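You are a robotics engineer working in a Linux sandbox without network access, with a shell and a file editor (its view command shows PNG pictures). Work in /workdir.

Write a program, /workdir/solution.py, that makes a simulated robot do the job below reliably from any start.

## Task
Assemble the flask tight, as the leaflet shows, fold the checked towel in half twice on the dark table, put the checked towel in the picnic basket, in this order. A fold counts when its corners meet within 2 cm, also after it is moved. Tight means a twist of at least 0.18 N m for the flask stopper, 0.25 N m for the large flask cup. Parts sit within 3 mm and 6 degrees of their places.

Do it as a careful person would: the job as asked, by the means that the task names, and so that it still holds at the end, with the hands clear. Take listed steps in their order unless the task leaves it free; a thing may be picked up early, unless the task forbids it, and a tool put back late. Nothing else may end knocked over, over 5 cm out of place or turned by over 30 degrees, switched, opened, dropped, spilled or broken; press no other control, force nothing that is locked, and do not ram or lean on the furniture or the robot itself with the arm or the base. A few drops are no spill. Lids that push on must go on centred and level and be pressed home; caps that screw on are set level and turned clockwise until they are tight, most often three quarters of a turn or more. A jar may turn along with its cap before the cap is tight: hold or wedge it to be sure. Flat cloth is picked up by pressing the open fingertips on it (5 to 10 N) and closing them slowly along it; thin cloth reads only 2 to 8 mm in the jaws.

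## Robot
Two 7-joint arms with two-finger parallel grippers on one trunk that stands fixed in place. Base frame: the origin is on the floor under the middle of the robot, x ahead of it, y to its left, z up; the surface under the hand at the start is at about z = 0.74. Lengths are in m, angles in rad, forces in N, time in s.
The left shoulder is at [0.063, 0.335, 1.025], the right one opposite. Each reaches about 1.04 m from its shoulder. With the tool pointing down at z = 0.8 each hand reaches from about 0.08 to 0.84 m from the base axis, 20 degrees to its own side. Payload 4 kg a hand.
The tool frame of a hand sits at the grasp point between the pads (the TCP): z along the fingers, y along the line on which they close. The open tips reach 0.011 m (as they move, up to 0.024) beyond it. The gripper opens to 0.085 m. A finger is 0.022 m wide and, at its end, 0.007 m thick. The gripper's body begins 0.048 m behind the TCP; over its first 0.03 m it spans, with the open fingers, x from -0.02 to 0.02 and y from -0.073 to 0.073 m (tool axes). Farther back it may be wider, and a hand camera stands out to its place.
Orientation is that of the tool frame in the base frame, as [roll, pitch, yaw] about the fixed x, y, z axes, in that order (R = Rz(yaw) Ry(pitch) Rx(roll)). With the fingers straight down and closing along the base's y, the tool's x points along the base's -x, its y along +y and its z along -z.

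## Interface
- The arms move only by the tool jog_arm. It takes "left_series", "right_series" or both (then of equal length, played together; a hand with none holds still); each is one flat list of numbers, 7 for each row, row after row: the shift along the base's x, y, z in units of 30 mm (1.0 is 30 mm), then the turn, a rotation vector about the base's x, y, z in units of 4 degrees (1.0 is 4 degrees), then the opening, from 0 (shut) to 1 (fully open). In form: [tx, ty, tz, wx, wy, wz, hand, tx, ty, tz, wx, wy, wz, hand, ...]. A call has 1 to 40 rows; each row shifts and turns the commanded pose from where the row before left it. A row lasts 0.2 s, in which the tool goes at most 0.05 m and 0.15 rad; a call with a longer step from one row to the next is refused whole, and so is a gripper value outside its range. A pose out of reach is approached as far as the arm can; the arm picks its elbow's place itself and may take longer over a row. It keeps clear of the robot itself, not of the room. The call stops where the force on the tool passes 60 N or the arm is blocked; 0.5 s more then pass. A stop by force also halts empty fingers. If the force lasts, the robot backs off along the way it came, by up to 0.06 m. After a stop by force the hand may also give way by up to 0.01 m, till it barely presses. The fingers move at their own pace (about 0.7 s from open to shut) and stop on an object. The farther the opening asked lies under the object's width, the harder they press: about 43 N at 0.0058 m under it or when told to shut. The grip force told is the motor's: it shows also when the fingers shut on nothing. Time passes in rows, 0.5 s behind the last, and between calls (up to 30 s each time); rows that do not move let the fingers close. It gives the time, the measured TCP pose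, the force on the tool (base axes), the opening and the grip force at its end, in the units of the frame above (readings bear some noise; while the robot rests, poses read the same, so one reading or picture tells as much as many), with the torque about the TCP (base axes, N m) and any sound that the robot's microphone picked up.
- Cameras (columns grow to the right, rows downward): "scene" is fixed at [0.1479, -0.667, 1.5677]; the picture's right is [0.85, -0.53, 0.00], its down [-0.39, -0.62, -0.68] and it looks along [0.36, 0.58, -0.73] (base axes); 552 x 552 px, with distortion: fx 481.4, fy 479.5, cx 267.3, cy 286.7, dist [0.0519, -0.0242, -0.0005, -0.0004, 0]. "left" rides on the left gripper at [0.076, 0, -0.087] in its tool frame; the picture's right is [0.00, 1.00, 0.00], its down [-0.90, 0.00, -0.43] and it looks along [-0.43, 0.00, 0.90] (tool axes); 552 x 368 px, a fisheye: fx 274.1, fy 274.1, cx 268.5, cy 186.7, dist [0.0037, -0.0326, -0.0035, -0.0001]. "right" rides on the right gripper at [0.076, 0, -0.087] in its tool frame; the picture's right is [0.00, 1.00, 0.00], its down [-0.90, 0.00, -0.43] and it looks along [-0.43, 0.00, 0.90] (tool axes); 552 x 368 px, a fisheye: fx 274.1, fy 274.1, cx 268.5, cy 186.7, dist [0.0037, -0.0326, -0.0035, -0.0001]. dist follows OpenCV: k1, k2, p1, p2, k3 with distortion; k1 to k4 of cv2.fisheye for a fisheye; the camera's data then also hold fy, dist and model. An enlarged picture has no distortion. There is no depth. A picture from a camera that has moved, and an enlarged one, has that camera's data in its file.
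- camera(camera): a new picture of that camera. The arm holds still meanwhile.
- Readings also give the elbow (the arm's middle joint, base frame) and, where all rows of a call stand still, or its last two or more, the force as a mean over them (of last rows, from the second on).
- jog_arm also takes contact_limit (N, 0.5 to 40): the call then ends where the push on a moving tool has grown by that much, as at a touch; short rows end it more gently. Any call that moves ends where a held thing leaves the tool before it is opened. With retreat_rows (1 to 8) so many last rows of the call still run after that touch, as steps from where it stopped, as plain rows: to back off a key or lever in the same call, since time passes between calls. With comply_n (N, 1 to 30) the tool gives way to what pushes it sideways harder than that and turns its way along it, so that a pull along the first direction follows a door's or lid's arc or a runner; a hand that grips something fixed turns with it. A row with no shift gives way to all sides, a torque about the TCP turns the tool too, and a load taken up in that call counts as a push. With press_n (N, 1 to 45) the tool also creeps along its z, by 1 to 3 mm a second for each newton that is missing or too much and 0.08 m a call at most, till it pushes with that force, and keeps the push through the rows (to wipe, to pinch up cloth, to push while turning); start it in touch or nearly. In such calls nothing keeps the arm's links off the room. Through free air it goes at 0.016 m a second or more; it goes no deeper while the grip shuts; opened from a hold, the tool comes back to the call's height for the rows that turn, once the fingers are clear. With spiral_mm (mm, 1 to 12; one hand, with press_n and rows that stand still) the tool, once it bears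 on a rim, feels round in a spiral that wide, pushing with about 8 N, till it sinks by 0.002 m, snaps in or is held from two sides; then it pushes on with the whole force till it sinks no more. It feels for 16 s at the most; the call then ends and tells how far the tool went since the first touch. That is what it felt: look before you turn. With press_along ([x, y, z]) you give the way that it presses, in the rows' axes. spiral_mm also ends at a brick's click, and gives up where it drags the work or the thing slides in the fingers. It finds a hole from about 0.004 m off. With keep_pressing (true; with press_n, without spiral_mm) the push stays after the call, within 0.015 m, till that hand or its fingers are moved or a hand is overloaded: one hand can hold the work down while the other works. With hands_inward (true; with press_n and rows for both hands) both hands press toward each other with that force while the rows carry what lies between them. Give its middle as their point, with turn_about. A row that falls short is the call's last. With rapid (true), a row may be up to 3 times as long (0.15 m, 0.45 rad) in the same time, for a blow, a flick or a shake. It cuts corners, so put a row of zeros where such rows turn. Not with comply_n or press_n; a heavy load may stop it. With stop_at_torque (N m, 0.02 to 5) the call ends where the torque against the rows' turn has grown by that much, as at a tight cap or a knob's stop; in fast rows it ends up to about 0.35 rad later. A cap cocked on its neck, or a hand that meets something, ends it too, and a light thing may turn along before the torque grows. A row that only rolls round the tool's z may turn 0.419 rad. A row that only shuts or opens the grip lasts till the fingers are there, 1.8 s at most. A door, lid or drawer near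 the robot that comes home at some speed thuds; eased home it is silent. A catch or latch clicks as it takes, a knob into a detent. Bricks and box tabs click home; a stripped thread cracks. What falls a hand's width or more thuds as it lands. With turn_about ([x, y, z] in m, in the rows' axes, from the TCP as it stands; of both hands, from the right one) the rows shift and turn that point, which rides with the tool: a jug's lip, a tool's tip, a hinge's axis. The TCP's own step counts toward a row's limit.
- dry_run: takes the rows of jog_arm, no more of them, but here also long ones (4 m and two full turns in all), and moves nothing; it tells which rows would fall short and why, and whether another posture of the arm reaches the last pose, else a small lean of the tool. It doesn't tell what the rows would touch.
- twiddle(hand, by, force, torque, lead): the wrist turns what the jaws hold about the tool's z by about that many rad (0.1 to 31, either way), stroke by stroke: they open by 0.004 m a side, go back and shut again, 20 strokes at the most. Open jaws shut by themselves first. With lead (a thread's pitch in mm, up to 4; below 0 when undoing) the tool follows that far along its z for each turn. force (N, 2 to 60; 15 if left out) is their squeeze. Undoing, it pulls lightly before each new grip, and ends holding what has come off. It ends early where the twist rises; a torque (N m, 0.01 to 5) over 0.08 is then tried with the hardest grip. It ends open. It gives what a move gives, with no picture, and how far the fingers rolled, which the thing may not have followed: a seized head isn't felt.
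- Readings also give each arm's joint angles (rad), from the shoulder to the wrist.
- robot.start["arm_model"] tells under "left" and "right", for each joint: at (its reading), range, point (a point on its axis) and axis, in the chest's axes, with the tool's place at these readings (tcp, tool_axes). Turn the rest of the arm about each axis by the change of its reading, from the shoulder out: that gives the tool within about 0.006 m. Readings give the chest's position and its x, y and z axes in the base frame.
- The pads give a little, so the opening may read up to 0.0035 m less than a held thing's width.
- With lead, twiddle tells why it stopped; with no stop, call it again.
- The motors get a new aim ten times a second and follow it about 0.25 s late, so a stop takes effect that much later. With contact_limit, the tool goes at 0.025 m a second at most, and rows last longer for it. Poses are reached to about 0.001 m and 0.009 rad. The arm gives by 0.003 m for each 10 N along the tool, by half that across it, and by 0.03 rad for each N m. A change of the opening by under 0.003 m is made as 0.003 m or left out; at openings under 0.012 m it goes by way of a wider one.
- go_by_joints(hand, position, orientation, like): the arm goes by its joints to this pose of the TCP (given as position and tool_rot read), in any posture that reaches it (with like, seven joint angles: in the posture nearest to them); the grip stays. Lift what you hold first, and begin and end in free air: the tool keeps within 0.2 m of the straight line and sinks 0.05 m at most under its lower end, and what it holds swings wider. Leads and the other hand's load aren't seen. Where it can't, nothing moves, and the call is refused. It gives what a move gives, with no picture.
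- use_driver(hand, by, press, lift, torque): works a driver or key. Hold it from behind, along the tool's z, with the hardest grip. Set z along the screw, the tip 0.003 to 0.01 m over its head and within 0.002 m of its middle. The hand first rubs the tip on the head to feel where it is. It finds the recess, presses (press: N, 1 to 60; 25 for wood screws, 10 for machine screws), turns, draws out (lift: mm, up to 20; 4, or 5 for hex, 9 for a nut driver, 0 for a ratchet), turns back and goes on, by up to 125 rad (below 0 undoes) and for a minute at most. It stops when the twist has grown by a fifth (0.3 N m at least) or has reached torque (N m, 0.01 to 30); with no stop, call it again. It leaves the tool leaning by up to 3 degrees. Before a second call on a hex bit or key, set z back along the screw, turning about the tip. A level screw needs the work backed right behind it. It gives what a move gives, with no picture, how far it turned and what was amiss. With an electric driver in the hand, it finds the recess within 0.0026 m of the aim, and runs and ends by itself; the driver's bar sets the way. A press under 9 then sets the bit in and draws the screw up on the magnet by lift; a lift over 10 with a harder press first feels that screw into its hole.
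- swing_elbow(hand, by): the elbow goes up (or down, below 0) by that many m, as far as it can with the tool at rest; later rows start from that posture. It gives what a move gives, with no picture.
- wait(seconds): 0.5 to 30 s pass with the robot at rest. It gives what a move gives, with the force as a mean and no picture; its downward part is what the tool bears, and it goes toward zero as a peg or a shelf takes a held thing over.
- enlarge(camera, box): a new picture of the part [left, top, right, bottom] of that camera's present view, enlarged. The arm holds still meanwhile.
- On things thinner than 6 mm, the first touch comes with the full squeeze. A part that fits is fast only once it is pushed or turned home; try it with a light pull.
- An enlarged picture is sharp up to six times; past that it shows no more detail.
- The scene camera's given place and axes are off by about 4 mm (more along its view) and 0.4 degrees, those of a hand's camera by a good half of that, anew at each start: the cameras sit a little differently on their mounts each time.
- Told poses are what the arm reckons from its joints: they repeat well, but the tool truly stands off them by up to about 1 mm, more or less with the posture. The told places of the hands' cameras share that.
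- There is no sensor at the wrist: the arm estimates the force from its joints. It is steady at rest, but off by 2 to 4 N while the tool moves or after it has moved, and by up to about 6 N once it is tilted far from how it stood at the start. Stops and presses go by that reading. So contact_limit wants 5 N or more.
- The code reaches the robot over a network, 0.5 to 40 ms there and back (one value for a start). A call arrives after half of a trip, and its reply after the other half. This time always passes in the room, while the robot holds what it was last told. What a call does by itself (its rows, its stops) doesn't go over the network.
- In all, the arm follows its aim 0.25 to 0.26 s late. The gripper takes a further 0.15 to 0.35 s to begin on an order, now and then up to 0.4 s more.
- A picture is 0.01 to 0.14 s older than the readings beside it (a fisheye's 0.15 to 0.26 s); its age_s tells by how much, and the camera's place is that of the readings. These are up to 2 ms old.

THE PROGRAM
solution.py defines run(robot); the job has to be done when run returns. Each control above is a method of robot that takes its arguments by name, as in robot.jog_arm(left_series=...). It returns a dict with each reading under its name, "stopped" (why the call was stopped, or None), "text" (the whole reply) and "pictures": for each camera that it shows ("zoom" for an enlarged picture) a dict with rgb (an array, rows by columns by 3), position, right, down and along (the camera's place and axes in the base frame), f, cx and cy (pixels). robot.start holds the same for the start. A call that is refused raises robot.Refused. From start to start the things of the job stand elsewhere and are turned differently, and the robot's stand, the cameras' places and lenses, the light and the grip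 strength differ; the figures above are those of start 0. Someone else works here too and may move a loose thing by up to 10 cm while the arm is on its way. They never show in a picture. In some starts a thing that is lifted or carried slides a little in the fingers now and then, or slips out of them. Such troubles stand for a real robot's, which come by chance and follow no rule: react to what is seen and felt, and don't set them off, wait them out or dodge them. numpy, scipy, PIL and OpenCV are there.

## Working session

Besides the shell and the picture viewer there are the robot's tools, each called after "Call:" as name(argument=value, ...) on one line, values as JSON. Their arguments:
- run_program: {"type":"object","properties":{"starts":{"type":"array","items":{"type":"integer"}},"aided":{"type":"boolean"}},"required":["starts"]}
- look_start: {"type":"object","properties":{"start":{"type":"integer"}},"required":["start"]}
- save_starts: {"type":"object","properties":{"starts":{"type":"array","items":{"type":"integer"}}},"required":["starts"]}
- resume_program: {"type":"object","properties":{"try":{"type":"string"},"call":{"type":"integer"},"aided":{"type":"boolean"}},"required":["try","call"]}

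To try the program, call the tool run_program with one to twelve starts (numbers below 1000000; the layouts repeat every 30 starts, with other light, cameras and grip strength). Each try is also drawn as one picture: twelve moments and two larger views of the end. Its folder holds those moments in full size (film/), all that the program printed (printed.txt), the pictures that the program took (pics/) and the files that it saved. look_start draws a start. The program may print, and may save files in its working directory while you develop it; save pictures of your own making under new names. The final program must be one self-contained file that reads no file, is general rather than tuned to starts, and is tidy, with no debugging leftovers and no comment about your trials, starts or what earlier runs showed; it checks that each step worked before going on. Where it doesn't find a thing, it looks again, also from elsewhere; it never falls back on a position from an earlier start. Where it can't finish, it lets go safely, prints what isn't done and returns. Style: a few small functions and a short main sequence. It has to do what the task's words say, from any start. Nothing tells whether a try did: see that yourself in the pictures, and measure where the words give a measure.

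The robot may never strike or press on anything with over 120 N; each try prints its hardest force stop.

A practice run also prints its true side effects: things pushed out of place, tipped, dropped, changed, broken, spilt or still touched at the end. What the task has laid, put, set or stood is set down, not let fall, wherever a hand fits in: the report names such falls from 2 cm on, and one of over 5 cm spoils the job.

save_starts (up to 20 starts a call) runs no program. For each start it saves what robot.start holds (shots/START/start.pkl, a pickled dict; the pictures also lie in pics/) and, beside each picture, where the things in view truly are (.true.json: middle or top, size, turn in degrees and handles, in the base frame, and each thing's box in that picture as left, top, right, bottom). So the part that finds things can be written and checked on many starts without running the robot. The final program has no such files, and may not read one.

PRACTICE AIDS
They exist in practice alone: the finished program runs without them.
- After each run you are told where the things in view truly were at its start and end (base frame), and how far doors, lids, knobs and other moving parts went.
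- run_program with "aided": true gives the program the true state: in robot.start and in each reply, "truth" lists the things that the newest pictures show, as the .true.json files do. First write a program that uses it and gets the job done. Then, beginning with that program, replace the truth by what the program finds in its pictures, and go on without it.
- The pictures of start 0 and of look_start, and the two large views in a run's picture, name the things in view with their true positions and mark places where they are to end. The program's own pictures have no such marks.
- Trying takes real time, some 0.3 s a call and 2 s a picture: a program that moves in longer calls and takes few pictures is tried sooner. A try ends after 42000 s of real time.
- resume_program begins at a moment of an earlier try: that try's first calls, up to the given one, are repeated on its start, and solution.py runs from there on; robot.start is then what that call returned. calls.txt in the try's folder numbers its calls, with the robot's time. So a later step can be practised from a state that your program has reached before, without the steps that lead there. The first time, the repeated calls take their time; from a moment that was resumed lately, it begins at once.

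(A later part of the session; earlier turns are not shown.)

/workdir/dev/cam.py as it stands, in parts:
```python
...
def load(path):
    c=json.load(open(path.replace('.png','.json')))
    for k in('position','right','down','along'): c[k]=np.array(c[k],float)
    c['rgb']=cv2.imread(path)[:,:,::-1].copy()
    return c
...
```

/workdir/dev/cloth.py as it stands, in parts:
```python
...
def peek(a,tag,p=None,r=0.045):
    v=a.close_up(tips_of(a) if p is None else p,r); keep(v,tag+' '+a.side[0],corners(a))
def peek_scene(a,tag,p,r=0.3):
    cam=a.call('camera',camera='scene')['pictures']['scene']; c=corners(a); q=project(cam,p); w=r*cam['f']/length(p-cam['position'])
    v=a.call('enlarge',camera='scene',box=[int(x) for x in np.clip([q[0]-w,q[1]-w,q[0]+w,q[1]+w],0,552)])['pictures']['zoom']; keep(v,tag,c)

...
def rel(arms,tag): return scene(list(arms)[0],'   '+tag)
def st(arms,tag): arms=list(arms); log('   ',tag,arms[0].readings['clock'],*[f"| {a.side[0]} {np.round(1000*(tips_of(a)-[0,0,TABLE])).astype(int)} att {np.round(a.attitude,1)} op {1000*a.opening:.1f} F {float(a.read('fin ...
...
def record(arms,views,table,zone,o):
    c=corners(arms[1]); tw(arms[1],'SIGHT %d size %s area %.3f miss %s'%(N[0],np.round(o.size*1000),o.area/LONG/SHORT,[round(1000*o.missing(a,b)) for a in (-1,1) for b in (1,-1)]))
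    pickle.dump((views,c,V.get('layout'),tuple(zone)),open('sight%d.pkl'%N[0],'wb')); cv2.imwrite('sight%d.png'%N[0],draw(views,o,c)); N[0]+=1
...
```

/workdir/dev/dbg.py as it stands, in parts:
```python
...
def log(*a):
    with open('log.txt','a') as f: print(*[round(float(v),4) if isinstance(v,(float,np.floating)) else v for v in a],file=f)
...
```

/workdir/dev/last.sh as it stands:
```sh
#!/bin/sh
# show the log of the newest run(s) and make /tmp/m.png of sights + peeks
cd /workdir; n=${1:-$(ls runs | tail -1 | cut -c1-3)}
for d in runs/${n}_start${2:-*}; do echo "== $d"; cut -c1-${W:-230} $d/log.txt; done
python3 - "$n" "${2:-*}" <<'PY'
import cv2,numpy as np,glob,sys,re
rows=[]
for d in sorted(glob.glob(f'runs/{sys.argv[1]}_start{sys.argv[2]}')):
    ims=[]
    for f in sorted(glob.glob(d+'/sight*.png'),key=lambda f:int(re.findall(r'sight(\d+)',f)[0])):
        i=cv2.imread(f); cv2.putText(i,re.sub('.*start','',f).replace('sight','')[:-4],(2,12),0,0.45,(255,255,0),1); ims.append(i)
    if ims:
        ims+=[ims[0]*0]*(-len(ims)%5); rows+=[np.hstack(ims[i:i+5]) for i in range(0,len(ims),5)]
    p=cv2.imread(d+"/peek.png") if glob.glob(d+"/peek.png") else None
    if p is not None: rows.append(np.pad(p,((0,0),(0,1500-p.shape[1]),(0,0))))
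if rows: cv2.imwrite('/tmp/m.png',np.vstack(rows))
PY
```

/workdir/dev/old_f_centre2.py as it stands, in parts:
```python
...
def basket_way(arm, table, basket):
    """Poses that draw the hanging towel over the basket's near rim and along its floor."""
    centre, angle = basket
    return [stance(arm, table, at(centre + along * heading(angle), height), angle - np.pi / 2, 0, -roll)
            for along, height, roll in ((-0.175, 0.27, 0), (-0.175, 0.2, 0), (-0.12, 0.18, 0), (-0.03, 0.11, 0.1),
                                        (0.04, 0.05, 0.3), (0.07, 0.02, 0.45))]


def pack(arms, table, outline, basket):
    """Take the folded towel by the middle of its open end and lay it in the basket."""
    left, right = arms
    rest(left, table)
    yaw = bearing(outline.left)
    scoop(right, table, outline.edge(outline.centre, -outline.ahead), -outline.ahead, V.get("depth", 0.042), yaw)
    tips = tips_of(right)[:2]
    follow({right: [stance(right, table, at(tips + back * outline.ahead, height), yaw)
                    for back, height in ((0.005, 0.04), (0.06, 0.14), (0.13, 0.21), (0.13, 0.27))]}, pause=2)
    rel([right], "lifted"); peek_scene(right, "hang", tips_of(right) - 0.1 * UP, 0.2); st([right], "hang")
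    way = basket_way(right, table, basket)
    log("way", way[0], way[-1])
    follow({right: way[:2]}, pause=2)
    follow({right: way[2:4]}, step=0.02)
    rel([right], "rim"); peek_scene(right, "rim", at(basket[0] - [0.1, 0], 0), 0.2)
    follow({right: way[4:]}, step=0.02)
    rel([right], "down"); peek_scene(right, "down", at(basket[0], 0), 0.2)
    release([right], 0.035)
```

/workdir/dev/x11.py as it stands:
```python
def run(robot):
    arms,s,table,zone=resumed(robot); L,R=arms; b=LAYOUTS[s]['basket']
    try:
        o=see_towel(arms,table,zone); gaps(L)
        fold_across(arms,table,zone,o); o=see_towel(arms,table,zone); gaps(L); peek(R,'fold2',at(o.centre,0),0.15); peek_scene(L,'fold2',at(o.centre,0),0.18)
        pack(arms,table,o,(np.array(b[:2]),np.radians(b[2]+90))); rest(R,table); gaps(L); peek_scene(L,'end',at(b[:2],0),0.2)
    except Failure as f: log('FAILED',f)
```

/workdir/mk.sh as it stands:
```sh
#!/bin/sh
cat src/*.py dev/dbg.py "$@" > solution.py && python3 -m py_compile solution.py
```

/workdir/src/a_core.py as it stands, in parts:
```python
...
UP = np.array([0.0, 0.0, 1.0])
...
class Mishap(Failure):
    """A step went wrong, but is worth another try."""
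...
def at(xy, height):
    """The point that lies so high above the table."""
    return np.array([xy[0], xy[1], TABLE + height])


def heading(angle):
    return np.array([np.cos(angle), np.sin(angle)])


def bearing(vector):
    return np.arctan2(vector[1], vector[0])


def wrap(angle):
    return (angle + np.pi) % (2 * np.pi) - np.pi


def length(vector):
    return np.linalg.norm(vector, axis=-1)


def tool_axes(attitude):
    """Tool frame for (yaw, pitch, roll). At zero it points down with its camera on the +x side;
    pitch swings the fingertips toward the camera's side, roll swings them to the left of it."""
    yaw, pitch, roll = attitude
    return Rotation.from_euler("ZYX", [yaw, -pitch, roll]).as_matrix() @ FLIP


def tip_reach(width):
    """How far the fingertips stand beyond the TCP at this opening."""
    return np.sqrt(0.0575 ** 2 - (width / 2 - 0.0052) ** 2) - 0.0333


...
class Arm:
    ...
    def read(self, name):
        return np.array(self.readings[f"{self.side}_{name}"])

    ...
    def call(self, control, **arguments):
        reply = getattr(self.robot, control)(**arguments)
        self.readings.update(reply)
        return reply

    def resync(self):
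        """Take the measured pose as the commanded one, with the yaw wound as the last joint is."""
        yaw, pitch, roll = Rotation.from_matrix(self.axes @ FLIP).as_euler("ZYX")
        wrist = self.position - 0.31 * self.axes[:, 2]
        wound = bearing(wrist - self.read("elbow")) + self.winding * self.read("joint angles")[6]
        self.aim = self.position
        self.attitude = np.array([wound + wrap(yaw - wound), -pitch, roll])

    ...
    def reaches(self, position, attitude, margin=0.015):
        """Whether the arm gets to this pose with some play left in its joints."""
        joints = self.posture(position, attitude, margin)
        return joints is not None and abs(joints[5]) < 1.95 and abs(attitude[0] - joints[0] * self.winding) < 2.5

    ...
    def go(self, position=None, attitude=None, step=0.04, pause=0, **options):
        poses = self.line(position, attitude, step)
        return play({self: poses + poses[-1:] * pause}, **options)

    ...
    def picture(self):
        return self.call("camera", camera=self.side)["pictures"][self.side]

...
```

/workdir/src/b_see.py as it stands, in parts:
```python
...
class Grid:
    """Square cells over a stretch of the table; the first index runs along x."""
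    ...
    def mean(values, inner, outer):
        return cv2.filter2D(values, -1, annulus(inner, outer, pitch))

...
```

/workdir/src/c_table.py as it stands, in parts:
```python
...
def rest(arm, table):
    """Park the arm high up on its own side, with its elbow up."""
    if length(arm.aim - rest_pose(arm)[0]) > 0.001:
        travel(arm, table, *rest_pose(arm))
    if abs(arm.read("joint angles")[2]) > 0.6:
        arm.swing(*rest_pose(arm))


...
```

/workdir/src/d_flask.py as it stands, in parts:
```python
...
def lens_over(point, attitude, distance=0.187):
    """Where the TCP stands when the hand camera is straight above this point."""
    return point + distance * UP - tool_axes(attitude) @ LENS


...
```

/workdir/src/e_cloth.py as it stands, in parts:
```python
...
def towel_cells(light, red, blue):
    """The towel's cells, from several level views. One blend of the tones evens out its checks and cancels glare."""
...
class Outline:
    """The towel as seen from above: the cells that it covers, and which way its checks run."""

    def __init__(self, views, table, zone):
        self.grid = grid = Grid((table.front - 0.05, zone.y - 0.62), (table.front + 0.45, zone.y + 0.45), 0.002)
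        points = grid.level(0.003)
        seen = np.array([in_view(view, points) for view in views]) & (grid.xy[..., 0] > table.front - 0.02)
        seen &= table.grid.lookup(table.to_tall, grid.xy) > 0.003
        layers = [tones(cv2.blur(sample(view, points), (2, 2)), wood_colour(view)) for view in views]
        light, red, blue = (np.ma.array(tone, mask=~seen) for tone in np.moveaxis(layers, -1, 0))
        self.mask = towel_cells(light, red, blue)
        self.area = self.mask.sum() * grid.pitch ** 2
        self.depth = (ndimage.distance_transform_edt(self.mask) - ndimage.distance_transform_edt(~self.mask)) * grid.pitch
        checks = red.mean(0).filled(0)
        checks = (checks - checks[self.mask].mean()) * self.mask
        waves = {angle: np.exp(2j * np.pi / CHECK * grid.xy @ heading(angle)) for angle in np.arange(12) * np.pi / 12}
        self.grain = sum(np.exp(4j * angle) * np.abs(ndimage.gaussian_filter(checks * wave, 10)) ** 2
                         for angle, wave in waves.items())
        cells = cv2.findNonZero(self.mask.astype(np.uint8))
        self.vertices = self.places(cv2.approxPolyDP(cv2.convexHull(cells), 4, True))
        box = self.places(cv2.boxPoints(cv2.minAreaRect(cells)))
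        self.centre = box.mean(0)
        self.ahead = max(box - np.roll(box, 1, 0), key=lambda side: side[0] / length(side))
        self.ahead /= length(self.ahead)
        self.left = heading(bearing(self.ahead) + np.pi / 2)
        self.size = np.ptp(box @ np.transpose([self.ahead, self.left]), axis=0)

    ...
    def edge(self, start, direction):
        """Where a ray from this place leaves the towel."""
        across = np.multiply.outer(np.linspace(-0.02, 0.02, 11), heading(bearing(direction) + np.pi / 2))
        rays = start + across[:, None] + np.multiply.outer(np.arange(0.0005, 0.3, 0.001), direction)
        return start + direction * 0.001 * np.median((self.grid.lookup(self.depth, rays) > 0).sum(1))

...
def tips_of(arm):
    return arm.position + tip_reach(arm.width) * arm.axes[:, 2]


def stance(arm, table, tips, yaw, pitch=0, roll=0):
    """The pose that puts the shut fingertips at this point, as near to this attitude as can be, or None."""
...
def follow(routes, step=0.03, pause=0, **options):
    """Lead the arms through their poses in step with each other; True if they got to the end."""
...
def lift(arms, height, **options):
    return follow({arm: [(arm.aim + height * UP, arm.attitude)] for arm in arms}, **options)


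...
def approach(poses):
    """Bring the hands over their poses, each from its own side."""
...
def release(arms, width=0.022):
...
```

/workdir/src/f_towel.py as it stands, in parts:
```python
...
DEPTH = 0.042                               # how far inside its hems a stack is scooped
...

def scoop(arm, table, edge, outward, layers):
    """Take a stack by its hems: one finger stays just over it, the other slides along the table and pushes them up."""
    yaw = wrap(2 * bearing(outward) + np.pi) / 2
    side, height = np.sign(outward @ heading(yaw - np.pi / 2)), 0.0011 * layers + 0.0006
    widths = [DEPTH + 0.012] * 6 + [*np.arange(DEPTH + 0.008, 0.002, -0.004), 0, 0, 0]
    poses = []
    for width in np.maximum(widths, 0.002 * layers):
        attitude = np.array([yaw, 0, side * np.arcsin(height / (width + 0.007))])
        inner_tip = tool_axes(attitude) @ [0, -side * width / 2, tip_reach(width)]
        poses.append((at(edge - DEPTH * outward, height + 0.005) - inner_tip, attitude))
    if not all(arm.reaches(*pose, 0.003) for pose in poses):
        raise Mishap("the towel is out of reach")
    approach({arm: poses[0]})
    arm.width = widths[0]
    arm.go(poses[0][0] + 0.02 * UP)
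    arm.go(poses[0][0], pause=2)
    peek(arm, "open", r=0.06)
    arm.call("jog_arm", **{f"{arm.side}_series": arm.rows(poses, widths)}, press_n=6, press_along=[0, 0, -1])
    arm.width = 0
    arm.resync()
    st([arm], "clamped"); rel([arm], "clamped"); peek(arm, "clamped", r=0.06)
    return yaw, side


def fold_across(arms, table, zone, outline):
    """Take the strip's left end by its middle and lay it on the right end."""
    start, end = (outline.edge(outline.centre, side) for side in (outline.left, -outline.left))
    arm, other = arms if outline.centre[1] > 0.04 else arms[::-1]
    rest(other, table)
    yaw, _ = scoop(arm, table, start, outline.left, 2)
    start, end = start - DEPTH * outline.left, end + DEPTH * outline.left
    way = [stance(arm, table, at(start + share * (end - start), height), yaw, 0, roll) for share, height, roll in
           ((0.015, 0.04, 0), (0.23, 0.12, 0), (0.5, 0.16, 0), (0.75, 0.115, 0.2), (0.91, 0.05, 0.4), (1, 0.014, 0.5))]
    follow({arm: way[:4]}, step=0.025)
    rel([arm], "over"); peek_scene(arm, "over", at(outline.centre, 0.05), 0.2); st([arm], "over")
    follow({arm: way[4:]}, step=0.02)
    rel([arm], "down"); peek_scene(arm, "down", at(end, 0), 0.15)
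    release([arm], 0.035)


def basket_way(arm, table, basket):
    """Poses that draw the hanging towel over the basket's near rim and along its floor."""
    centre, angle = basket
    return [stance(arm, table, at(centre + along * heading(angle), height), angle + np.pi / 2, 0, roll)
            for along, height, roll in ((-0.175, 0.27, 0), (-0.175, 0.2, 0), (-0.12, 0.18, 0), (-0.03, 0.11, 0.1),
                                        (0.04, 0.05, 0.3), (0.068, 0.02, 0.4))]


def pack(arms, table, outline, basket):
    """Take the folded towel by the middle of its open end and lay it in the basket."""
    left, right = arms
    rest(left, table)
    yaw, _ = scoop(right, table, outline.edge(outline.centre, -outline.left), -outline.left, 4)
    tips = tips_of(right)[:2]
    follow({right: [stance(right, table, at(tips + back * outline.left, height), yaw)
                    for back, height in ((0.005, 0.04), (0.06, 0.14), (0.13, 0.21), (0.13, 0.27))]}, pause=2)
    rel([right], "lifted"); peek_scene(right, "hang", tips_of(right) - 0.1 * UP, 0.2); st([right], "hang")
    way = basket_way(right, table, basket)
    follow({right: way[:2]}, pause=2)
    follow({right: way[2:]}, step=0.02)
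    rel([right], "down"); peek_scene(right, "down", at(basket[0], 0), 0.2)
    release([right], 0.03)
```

View /tmp/m.png

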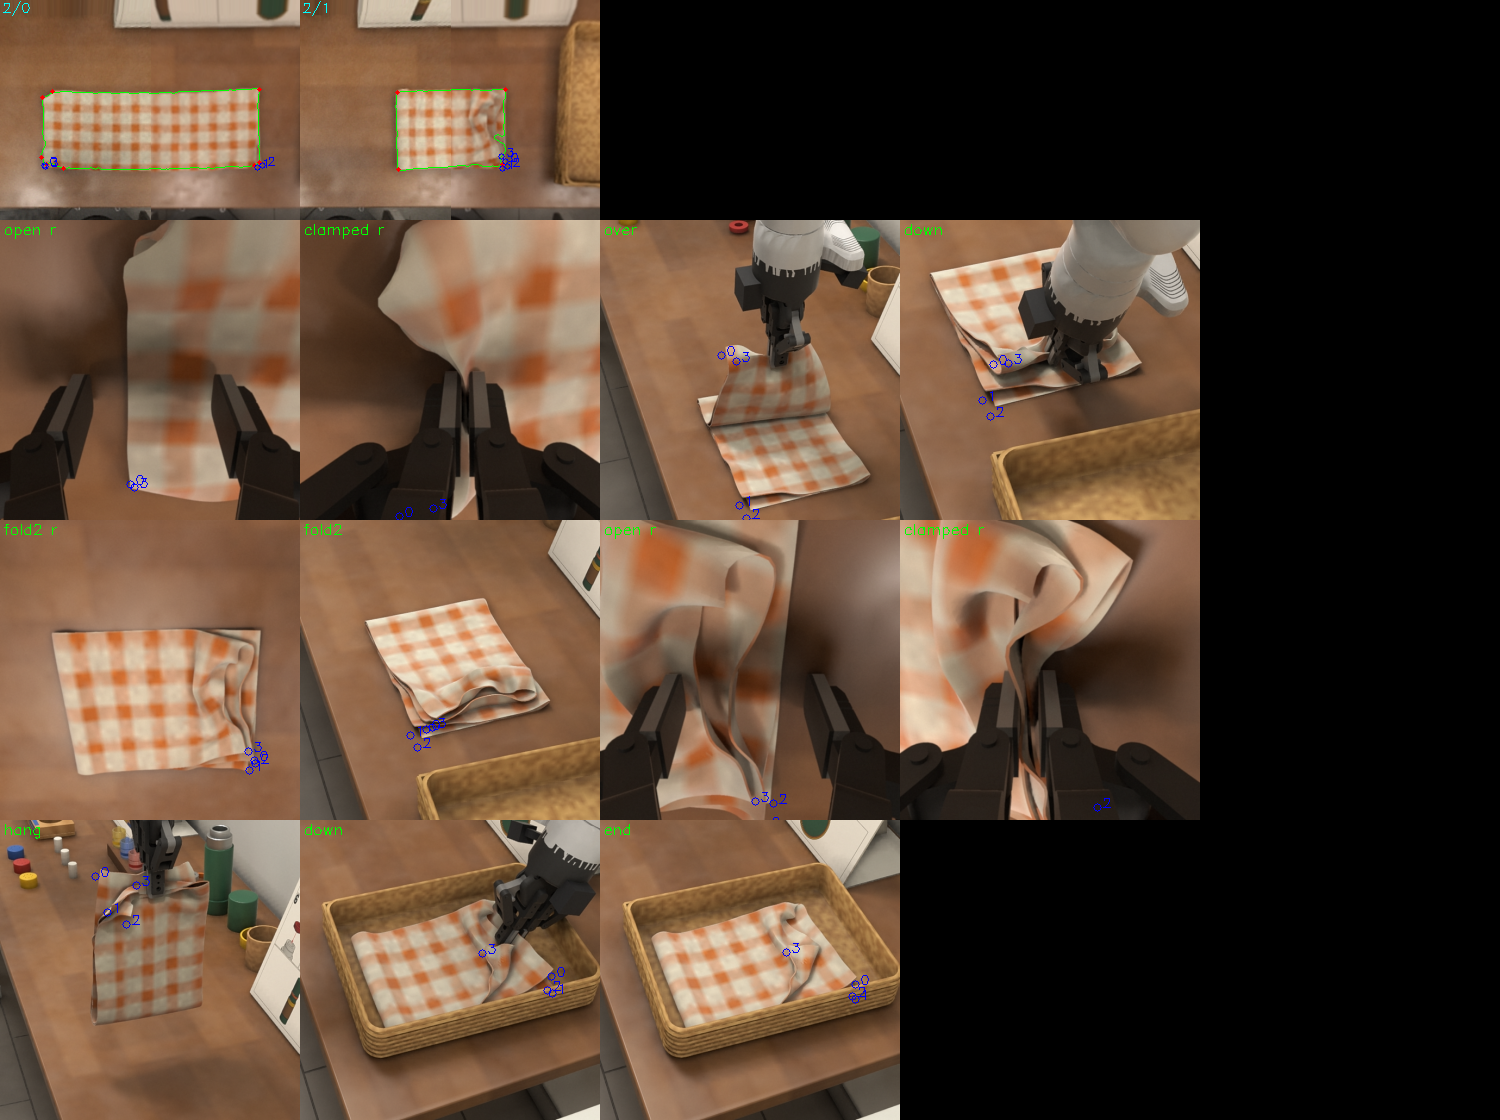

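```bash
cd /workdir; python3 - <<'E'
import pickle,numpy as np
s=pickle.load(open('shots/2/start.pkl','rb'))
for side in ('left','right'):
    m=s['arm_model'][side]
    js=m['joints'] if 'joints' in m else m
    print(side,[j['range'] for j in js] if isinstance(js,list) else m.keys())
E
```

```text
left dict_keys(['at', 'range', 'point', 'axis', 'slides', 'tcp', 'tool_axes'])
right dict_keys(['at', 'range', 'point', 'axis', 'slides', 'tcp', 'tool_axes'])
```

```bash
cd /workdir && python3 - <<'E'
import pickle,numpy as np
s=pickle.load(open('shots/2/start.pkl','rb'))
print(s['arm_model']['right']['range'])
E
cat /tmp/k.py | head -30
```

```text
[[-3.05433, 3.05433], [-2.19911, 2.19911], [-3.05433, 3.05433], [0.03491, 2.53073], [-3.05433, 3.05433], [-2.04204, 2.04204], [-3.05433, 3.05433]]
exec(open('/workdir/solution.py').read())
def fake(side):
    a=Arm.__new__(Arm); a.side=side; a.winding=-1 if side=='left' else 1; a.shoulder=np.array([0.06,-0.33*a.winding,1.025]); return a
L,R=fake('left'),fake('right')
if __name__=='__main__':
  for s in range(30):
    table,zone=true_table(s); b=LAYOUTS[s]['basket']
    y=next((y for y in zone.y+np.arange(0,0.4,0.02) if clamp_pose(R,table,y-0.07)),None)
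    try: w=np.round(basket_way(R,(np.array(b[:2]),np.radians(b[2]+90)))[0][1],2)
    except Failure as f: w=f
    print(s,round(table.front,2),round(zone.y,2),y and (round(y,2),clamp_pose(R,table,y-0.07)[1]),w)
```

```bash
cd /workdir && python3 - <<'E'
p='src/a_core.py'; s=open(p).read()
s=s.replace("abs(attitude[0] - joints[0] * self.winding) < 2.5","abs(attitude[0] - joints[0] * self.winding) < 2.7")
open(p,'w').write(s)
p='src/e_cloth.py'; s=open(p).read()
s=s.replace("def __init__(self, views, table, zone):\n        self.grid = grid = Grid((table.front - 0.05, zone.y - 0.62), (table.front + 0.45, zone.y + 0.45), 0.002)",
"def __init__(self, views, table, zone, depth=0.45):\n        self.grid = grid = Grid((table.front - 0.05, zone.y - 0.62), (table.front + 0.45, zone.y + 0.45), 0.002)")
s=s.replace("        self.mask = towel_cells(light, red, blue)\n","        self.mask = towel_cells(light, red, blue) & (grid.xy[..., 0] < table.front + depth)\n")
open(p,'w').write(s)
p='src/f_towel.py'; s=open(p).read()
s=s.replace('''def scoop(arm, table, edge, outward, layers):''','''def scoop(arm, table, edge, outward, layers, side):''')
s=s.replace('''    yaw = wrap(2 * bearing(outward) + np.pi) / 2
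    side, height = np.sign(outward @ heading(yaw - np.pi / 2)), 0.0011 * layers + 0.0006
''','''    yaw, height = wrap(bearing(outward) + side * np.pi / 2), 0.0011 * layers + 0.0006
''')
s=s.replace("    return yaw, side\n","    return yaw\n")
i=s.index('def fold_across'); j=s.index('def basket_way')
s=s[:i]+'''def lower_end(arm, table, zone, y):
    """The middle of the strip's end that lies near the table's edge, and the direction in which the strip runs."""
    views = []
    for ahead, beside in ((0.02, 0.07), (0.09, 0.12)):
        attitude = np.array([0.9, 0.25, 0])
        arm.go(lens_over(at((table.front + ahead, y + beside), 0), attitude, 0.3), attitude, pause=3)
        views.append(arm.picture())
    outline = Outline(views, table, zone, 0.16)
    record([arm, arm], views * 2, table, zone, outline)
    near = outline.edge(outline.centre, heading(np.pi))
    first, second = (np.mean([outline.edge(near + [inset, 0], heading(side * np.pi / 2)) for side in (1, -1)], 0)
                     for inset in (0.035, 0.075))
    along = (second - first) / length(second - first)
    return outline.edge(first, -along), along


def fold_across(arms, table, zone, outline):
    """Hang the strip by one end, draw its lower half onto the table, and lay the upper half back over it."""
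    left, right = arms
    rest(left, table)
    yaw = scoop(right, table, outline.edge(outline.centre, -outline.left), -outline.left, 2, 1)
    tips, front, y = tips_of(right)[:2], table.front, zone.y - 0.08
    stations = [(tips + along * outline.left, height, yaw) for along, height in ((0.005, 0.04), (0.1, 0.14), (0.17, 0.27))]
    stations += [((front + ahead, y), height, -np.pi / 2) for ahead, height in
                 ((0.06, 0.42), (-0.035, 0.42), (-0.035, 0.22), (0.1, 0.2), (0.29, 0.2))]
    way = [stance(right, table, at(xy, height), turn) for xy, height, turn in stations]
    follow({right: way[:5]}, step=0.035, pause=2)
    rel([right], "hang"); peek_scene(right, "hang", tips_of(right) - 0.2 * UP, 0.25); st([right], "hang")
    follow({right: way[5:]}, step=0.025)
    rel([right], "drawn"); peek_scene(right, "drawn", tips_of(right) - [0.12, 0, 0.15], 0.2)
    end, along = lower_end(left, table, zone, y)
    log("lower end", end, along)
    rest(left, table)
    follow({right: [stance(right, table, at(end + inset * along, height), bearing(along) - np.pi / 2, 0, roll)
                    for inset, height, roll in
                    ((0.215, 0.165, 0), (0.13, 0.115, 0.2), (0.073, 0.05, 0.35), (DEPTH, 0.016, 0.45))]}, step=0.02)
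    rel([right], "down"); peek_scene(right, "down", at(end, 0), 0.15); st([right], "down")
    release([right], 0.035)


'''+s[j:]
s=s.replace("angle + np.pi / 2, 0, roll)\n            for along","angle - np.pi / 2, 0, -roll)\n            for along")
s=s.replace("outline.edge(outline.centre, -outline.left), -outline.left, 4)","outline.edge(outline.centre, -outline.ahead), -outline.ahead, 4, -1)")
s=s.replace("at(tips + back * outline.left, height), yaw)","at(tips + back * outline.ahead, height), yaw)")
open(p,'w').write(s)
E
grep -n "def lens_over" -A4 src/d_flask.py; ./mk.sh dev/layouts.py dev/cloth.py dev/x11.py
```

```text
9:def lens_over(point, attitude, distance=0.187):
10-    """Where the TCP stands when the hand camera is straight above this point."""
11-    return point + distance * UP - tool_axes(attitude) @ LENS
12-
13-
```

Call:
resume_program(try="034_start2", call=160, aided=true)

```text
start 2: the program crashed; ended at 383 s after 58 calls; force stops 0; side effects: picnic towel is still touched; picture: runs/046_start2/film.png
truly, at the start (base frame, m): tea flask middle [0.514, 0.281, 0.821], turned 170.0 degrees; cork sleeve middle [0.651, 0.192, 0.77], turned -117.0 degrees; grip band middle [0.392, 0.292, 0.749], turned -10.0 degrees; shoulder ring middle [0.513, 0.378, 0.745], turned 99.0 degrees; leaf infuser middle [0.707, 0.432, 0.765], turned 135.0 degrees; stopper seal middle [0.559, 0.093, 0.746], turned -3.0 degrees; small flask cup middle [0.542, 0.171, 0.764], turned -117.0 degrees; flask stopper middle [0.611, 0.275, 0.751], turned -125.0 degrees; large flask cup middle [0.635, 0.383, 0.771], turned -4.0 degrees; checked towel middle [0.547, -0.132, 0.762], its own corners [[0.534, -0.098, 0.741], [0.655, -0.196, 0.772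], [0.568, -0.145, 0.798], [0.458, -0.041, 0.741]], 23% lying open; dark table top [0.58, 0.41, 0.74], turned -90.0 degrees; picnic basket top [0.512, -0.433, 0.745], turned -93.0 degrees; flask leaflet middle [0.757, -0.14, 0.883], turned -89.0 degrees
truly, at the end (base frame, m): tea flask middle [0.74, 0.37, 0.821], turned -130.0 degrees; cork sleeve middle [0.74, 0.15, 0.77], turned -49.0 degrees; grip band middle [0.759, 0.219, 0.749], turned -113.0 degrees; shoulder ring middle [0.75, 0.49, 0.745], turned 176.0 degrees; leaf infuser middle [0.707, 0.432, 0.765], turned 135.0 degrees; stopper seal middle [0.6, 0.489, 0.746], turned 108.0 degrees; small flask cup middle [0.641, 0.419, 0.764], turned -66.0 degrees; flask stopper middle [0.67, 0.49, 0.752], turned -14.0 degrees; large flask cup middle [0.759, 0.29, 0.771], turned 82.0 degrees; checked towel middle [0.462, -0.07, 0.747], its own corners [[0.359, -0.001, 0.745], [0.368, 0.003, 0.763], [0.39, -0.034, 0.747], [0.358, -0.021, 0.745]], 24% lying open; dark table top [0.58, 0.41, 0.74], turned -90.0 degrees; picnic basket top [0.512, -0.433, 0.745], turned -93.0 degrees; flask leaflet middle [0.757, -0.14, 0.883], turned -89.0 degrees; yellow vented lid middle [0.415, 0.59, 0.75], turned -90.0 degrees; picnic basket middle [0.512, -0.433, 0.767], turned -93.0 degrees; airlock bell middle [0.51, 0.6, 0.755], turned -90.0 degrees
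Traceback (most recent call last):
  File "solution.py", line 1425, in run
    pack(arms,table,o,(np.array(b[:2]),np.radians(b[2]+90))); rest(R,table); gaps(L); peek_scene(L,'end',at(b[:2],0),0.2)
    ~~~~^^^^^^^^^^^^^^^^^^^^^^^^^^^^^^^^^^^^^^^^^^^^^^^^^^^^
  File "solution.py", line 1301, in pack
    yaw, _ = scoop(right, table, outline.edge(outline.centre, -outline.ahead), -outline.ahead, 4, -1)
    ^^^^^^
TypeError: cannot unpack non-iterable numpy.float64 object
```

```bash
cd /workdir && dev/last.sh
```

```text
== runs/046_start2
SIGHT 0 size [159. 438.] area 0.495 miss [18, 10, 14, 3] t 313.0 real 13 [[406,212,1],[402,-215,15],[407,-225,1],[404,210,1]] open 0.5 
RESULT t 313.0 real 14 [[406,212,1],[402,-215,15],[407,-225,1],[404,210,1]] open 0.5 
   max gap xy 437 xyz 437 pairs [3, 18, 427, 435]
    clamped 332.2 | r [ 483 -178    3] att [ 0.  -0.   0.3] op 6.0 F 6 Fz 6.4
   clamped t 332.2 real 41 [[406,212,1],[415,-205,30],[423,-215,1],[404,210,1]] open 0.48 
   hang t 338.3 real 73 [[315,9,15],[257,-22,424],[252,-39,409],[297,-19,7]] open 0.06 
    hang 338.3 | r [294 -80 417] att [-1.6 -0.  -0. ] op 5.7 F 3 Fz -0.3
   drawn t 343.3 real 95 [[357,11,16],[582,-21,208],[577,-38,189],[349,-5,7]] open 0.33 
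SIGHT 1 size [140. 158.] area 0.139 miss [38, 33, 4, -2] t 349.4 real 126 [[358,11,16],[584,-19,210],[578,-36,188],[350,-6,7]] open 0.33 
lower end [ 0.35   -0.0835] [0.9701 0.2425]
   down t 358.6 real 169 [[357,11,15],[367,-2,11],[388,-37,3],[349,-4,8]] open 0.27 
    down 358.6 | r [390 -73  14] att [-1.3  0.1  0.3] op 5.7 F 4 Fz 0.2
SIGHT 2 size [223. 164.] area 0.254 miss [18, 10, 10, 10] t 369.0 real 186 [[357,11,15],[372,6,11],[386,-37,5],[349,-4,8]] open 0.27 
RESULT t 369.0 real 187 [[357,11,15],[372,6,11],[386,-37,5],[349,-4,8]] open 0.27 
   max gap xy 56 xyz 57 pairs [18, 46, 16, 50]
    clamped 383.4 | r [386 -65   3] att [ 1.5 -0.  -0.3] op 6.3 F 21 Fz 6.5
   clamped t 383.4 real 220 [[359,-1,5],[368,3,23],[390,-34,7],[358,-21,5]] open 0.24 
```

View /tmp/m.png

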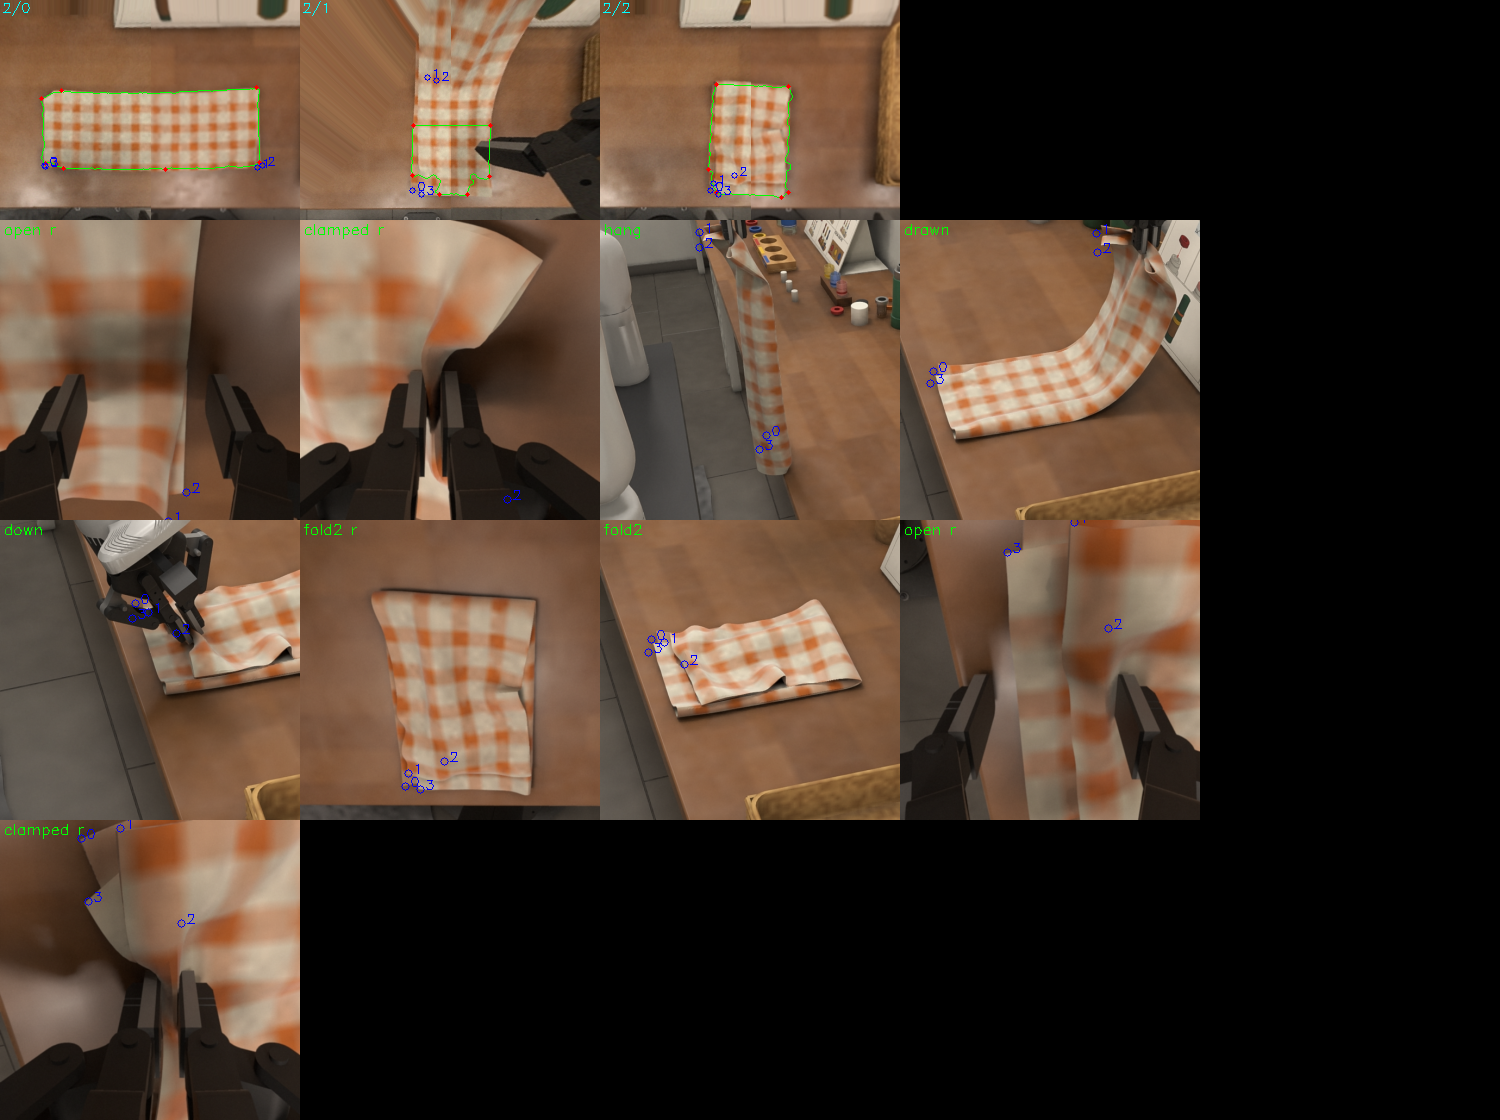

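```bash
cd /workdir; cp src/f_towel.py dev/old_f_tablead.py; python3 - <<'E'
p='src/e_cloth.py'; s=open(p).read()
s=s.replace(", zone, depth=0.45):",", zone):").replace(" & (grid.xy[..., 0] < table.front + depth)","")
open(p,'w').write(s)
p='src/f_towel.py'; s=open(p).read()
i=s.index('def scoop'); j=s.index('def basket_way')
s=s[:i]+'''def stroke(arm, table, anchor, outward, side, widths, tilts):
    """Press down and work the jaws so that the inner finger stays at the anchor and the other slides."""
    poses = []
    for width, tilt in zip(widths, tilts):
        attitude = np.array([wrap(bearing(outward) + side * np.pi / 2), 0, side * tilt])
        inner_tip = tool_axes(attitude) @ [0, -side * width / 2, tip_reach(width)]
        poses.append((at(anchor, 0.01) - inner_tip, attitude))
    if not all(arm.reaches(*pose, 0.003) for pose in poses):
        raise Mishap("the towel is out of reach")
    arm.width = widths[0]
    follow({arm: [(poses[0][0] + height * UP, poses[0][1]) for height in (0.04, 0.015, 0)]}, pause=2)
    peek(arm, "before", r=0.06)
    rows = arm.rows(poses[:1] * 5 + poses + poses[-1:] * 2, [widths[0]] * 5 + [*widths] + [widths[-1]] * 2)
    arm.call("jog_arm", **{f"{arm.side}_series": rows}, press_n=6, press_along=[0, 0, -1])
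    arm.width = widths[-1]
    arm.resync()
    st([arm], "stroked"); rel([arm], "stroked"); peek(arm, "stroked", r=0.06)


def scoop(arm, table, edge, outward, layers, side):
    """Take a stack by its hems: one finger stays just over it, the other slides along the table and pushes them up."""
    widths = np.append(np.arange(DEPTH + 0.012, 0.002, -0.004), 0)
    tilts = np.arcsin((0.0011 * layers + 0.0006) / (np.maximum(widths, 0.002 * layers) + 0.007))
    yaw = wrap(bearing(outward) + side * np.pi / 2)
    approach({arm: stance(arm, table, at(edge - DEPTH / 2 * outward, 0), yaw)})
    stroke(arm, table, edge - DEPTH * outward, outward, side, widths, tilts)
    return yaw


def iron(arm, table, edge, outward, side):
    """Smooth out a hem that stands up: one finger pins the cloth, the other slides out over the hem."""
    widths = np.append(0, np.arange(0.004, 0.053, 0.004))
    arm.width = 0
    stroke(arm, table, edge - 0.06 * outward, outward, side, widths, [-0.04] * len(widths))
    lift([arm], 0.06, step=0.02)


def fold_across(arms, table, zone, outline):
    """Take the strip's left end by its middle and lay it on the right end."""
    start, end = (outline.edge(outline.centre, side) for side in (outline.left, -outline.left))
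    arm, other = arms if outline.centre[1] > 0.04 else arms[::-1]
    rest(other, table)
    yaw = scoop(arm, table, start, outline.left, 2, -1)
    first, last = start - DEPTH * outline.left, end + DEPTH * outline.left
    way = [stance(arm, table, at(first + share * (last - first), height), yaw, 0, roll) for share, height, roll in
           ((0.015, 0.04, 0), (0.23, 0.12, 0), (0.5, 0.16, 0), (0.75, 0.115, 0.2), (0.91, 0.05, 0.4), (1, 0.014, 0.5))]
    follow({arm: way}, step=0.022)
    rel([arm], "down")
    release([arm], 0.035)
    rel([arm], "released"); peek_scene(arm, "released", at(end, 0), 0.15)
    iron(arm, table, end, -outline.left, 1)


'''+s[j:]
s=s.replace("angle - np.pi / 2, 0, -roll)\n            for along","angle + np.pi / 2, 0, roll)\n            for along")
s=s.replace("yaw, _ = scoop(right, table, outline.edge(outline.centre, -outline.ahead), -outline.ahead, 4, -1)","yaw = scoop(right, table, outline.edge(outline.centre, -outline.left), -outline.left, 4, 1)")
s=s.replace("at(tips + back * outline.ahead, height), yaw)","at(tips + back * outline.left, height), yaw)")
open(p,'w').write(s)
E
./mk.sh dev/layouts.py dev/cloth.py dev/x11.py
```

```text
(no output)
```

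Call:
resume_program(try="034_start2", call=160, aided=true)

```text
start 2: the program ran to its end; ended at 388 s after 65 calls; force stops 0; side effects: none; picture: runs/047_start2/film.png
truly, at the start (base frame, m): tea flask middle [0.514, 0.281, 0.821], turned 170.0 degrees; cork sleeve middle [0.651, 0.192, 0.77], turned -117.0 degrees; grip band middle [0.392, 0.292, 0.749], turned -10.0 degrees; shoulder ring middle [0.513, 0.378, 0.745], turned 99.0 degrees; leaf infuser middle [0.707, 0.432, 0.765], turned 135.0 degrees; stopper seal middle [0.559, 0.093, 0.746], turned -3.0 degrees; small flask cup middle [0.542, 0.171, 0.764], turned -117.0 degrees; flask stopper middle [0.611, 0.275, 0.751], turned -125.0 degrees; large flask cup middle [0.635, 0.383, 0.771], turned -4.0 degrees; checked towel middle [0.547, -0.132, 0.762], its own corners [[0.534, -0.098, 0.741], [0.655, -0.196, 0.772], [0.568, -0.145, 0.798], [0.458, -0.041, 0.741]], 23% lying open; dark table top [0.58, 0.41, 0.74], turned -90.0 degrees; picnic basket top [0.512, -0.433, 0.745], turned -93.0 degrees; flask leaflet middle [0.757, -0.14, 0.883], turned -89.0 degrees
truly, at the end (base frame, m): tea flask middle [0.74, 0.37, 0.821], turned -130.0 degrees; cork sleeve middle [0.74, 0.15, 0.77], turned -49.0 degrees; grip band middle [0.759, 0.219, 0.749], turned -113.0 degrees; shoulder ring middle [0.75, 0.49, 0.745], turned 176.0 degrees; leaf infuser middle [0.707, 0.432, 0.765], turned 135.0 degrees; stopper seal middle [0.6, 0.489, 0.746], turned 108.0 degrees; small flask cup middle [0.641, 0.419, 0.764], turned -66.0 degrees; flask stopper middle [0.67, 0.49, 0.752], turned -14.0 degrees; large flask cup middle [0.759, 0.29, 0.771], turned 82.0 degrees; checked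 towel middle [0.502, -0.436, 0.75], its own corners [[0.603, -0.51, 0.764], [0.601, -0.518, 0.756], [0.606, -0.509, 0.746], [0.546, -0.435, 0.75]], 26% lying open; dark table top [0.58, 0.41, 0.74], turned -90.0 degrees; picnic basket top [0.512, -0.433, 0.745], turned -93.0 degrees; picnic basket middle [0.512, -0.433, 0.767], turned -93.0 degrees; yellow vented lid middle [0.415, 0.59, 0.75], turned -90.0 degrees; airlock bell middle [0.51, 0.6, 0.755], turned -90.0 degrees; red airlock middle [0.63, 0.543, 0.778], turned -90.0 degrees
```

```bash
cd /workdir && dev/last.sh
```

```text
== runs/047_start2
SIGHT 0 size [159. 436.] area 0.495 miss [17, 10, 13, 2] t 313.0 real 12 [[406,212,1],[402,-215,15],[407,-225,1],[404,210,1]] open 0.5 
RESULT t 313.0 real 13 [[406,212,1],[402,-215,15],[407,-225,1],[404,210,1]] open 0.5 
   max gap xy 437 xyz 437 pairs [3, 18, 427, 435]
    stroked 333.6 | r [477 175   3] att [ 0.   0.  -0.2] op 6.3 F 7 Fz 5.6
   stroked t 333.6 real 41 [[421,207,3],[401,-212,15],[405,-222,1],[419,206,2]] open 0.49 
   down t 339.3 real 66 [[411,-177,35],[400,-214,14],[404,-223,1],[419,-161,34]] open 0.26 
   released t 341.9 real 75 [[412,-217,20],[400,-220,14],[405,-228,1],[412,-211,18]] open 0.26 
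    stroked 348.8 | r [ 482 -183    5] att [ 0. -0. -0.] op 52.8 F 2 Fz 6.4
   stroked t 348.8 real 99 [[412,-215,19],[401,-218,14],[406,-226,1],[411,-210,18]] open 0.25 
SIGHT 1 size [162. 220.] area 0.249 miss [4, 17, 11, 4] t 355.6 real 109 [[412,-215,20],[400,-218,14],[406,-226,1],[411,-210,18]] open 0.25 
RESULT t 355.6 real 110 [[412,-215,20],[400,-218,14],[406,-226,1],[411,-210,18]] open 0.25 
   max gap xy 17 xyz 24 pairs [5, 16, 14, 24]
    stroked 367.4 | r [ 481 -181    3] att [-0.  -0.   0.3] op 7.5 F 10 Fz 6.7
   stroked t 367.4 real 140 [[413,-203,27],[413,-209,25],[423,-218,1],[410,-198,25]] open 0.25 
   lifted t 371.2 real 163 [[430,-8,285],[424,-92,271],[445,-96,258],[466,3,265]] open 0.07 
    hang 371.2 | r [481 -50 267] att [ 0. -0. -0.] op 7.5 F 10 Fz -0.7
   down t 379.6 real 209 [[593,-508,43],[604,-508,8],[605,-498,6],[544,-437,14]] open 0.25 
RESULT t 387.8 real 225 [[603,-510,24],[601,-518,16],[606,-509,6],[546,-435,10]] open 0.26 
   max gap xy 100 xyz 100 pairs [95, 14, 11, 95]
```

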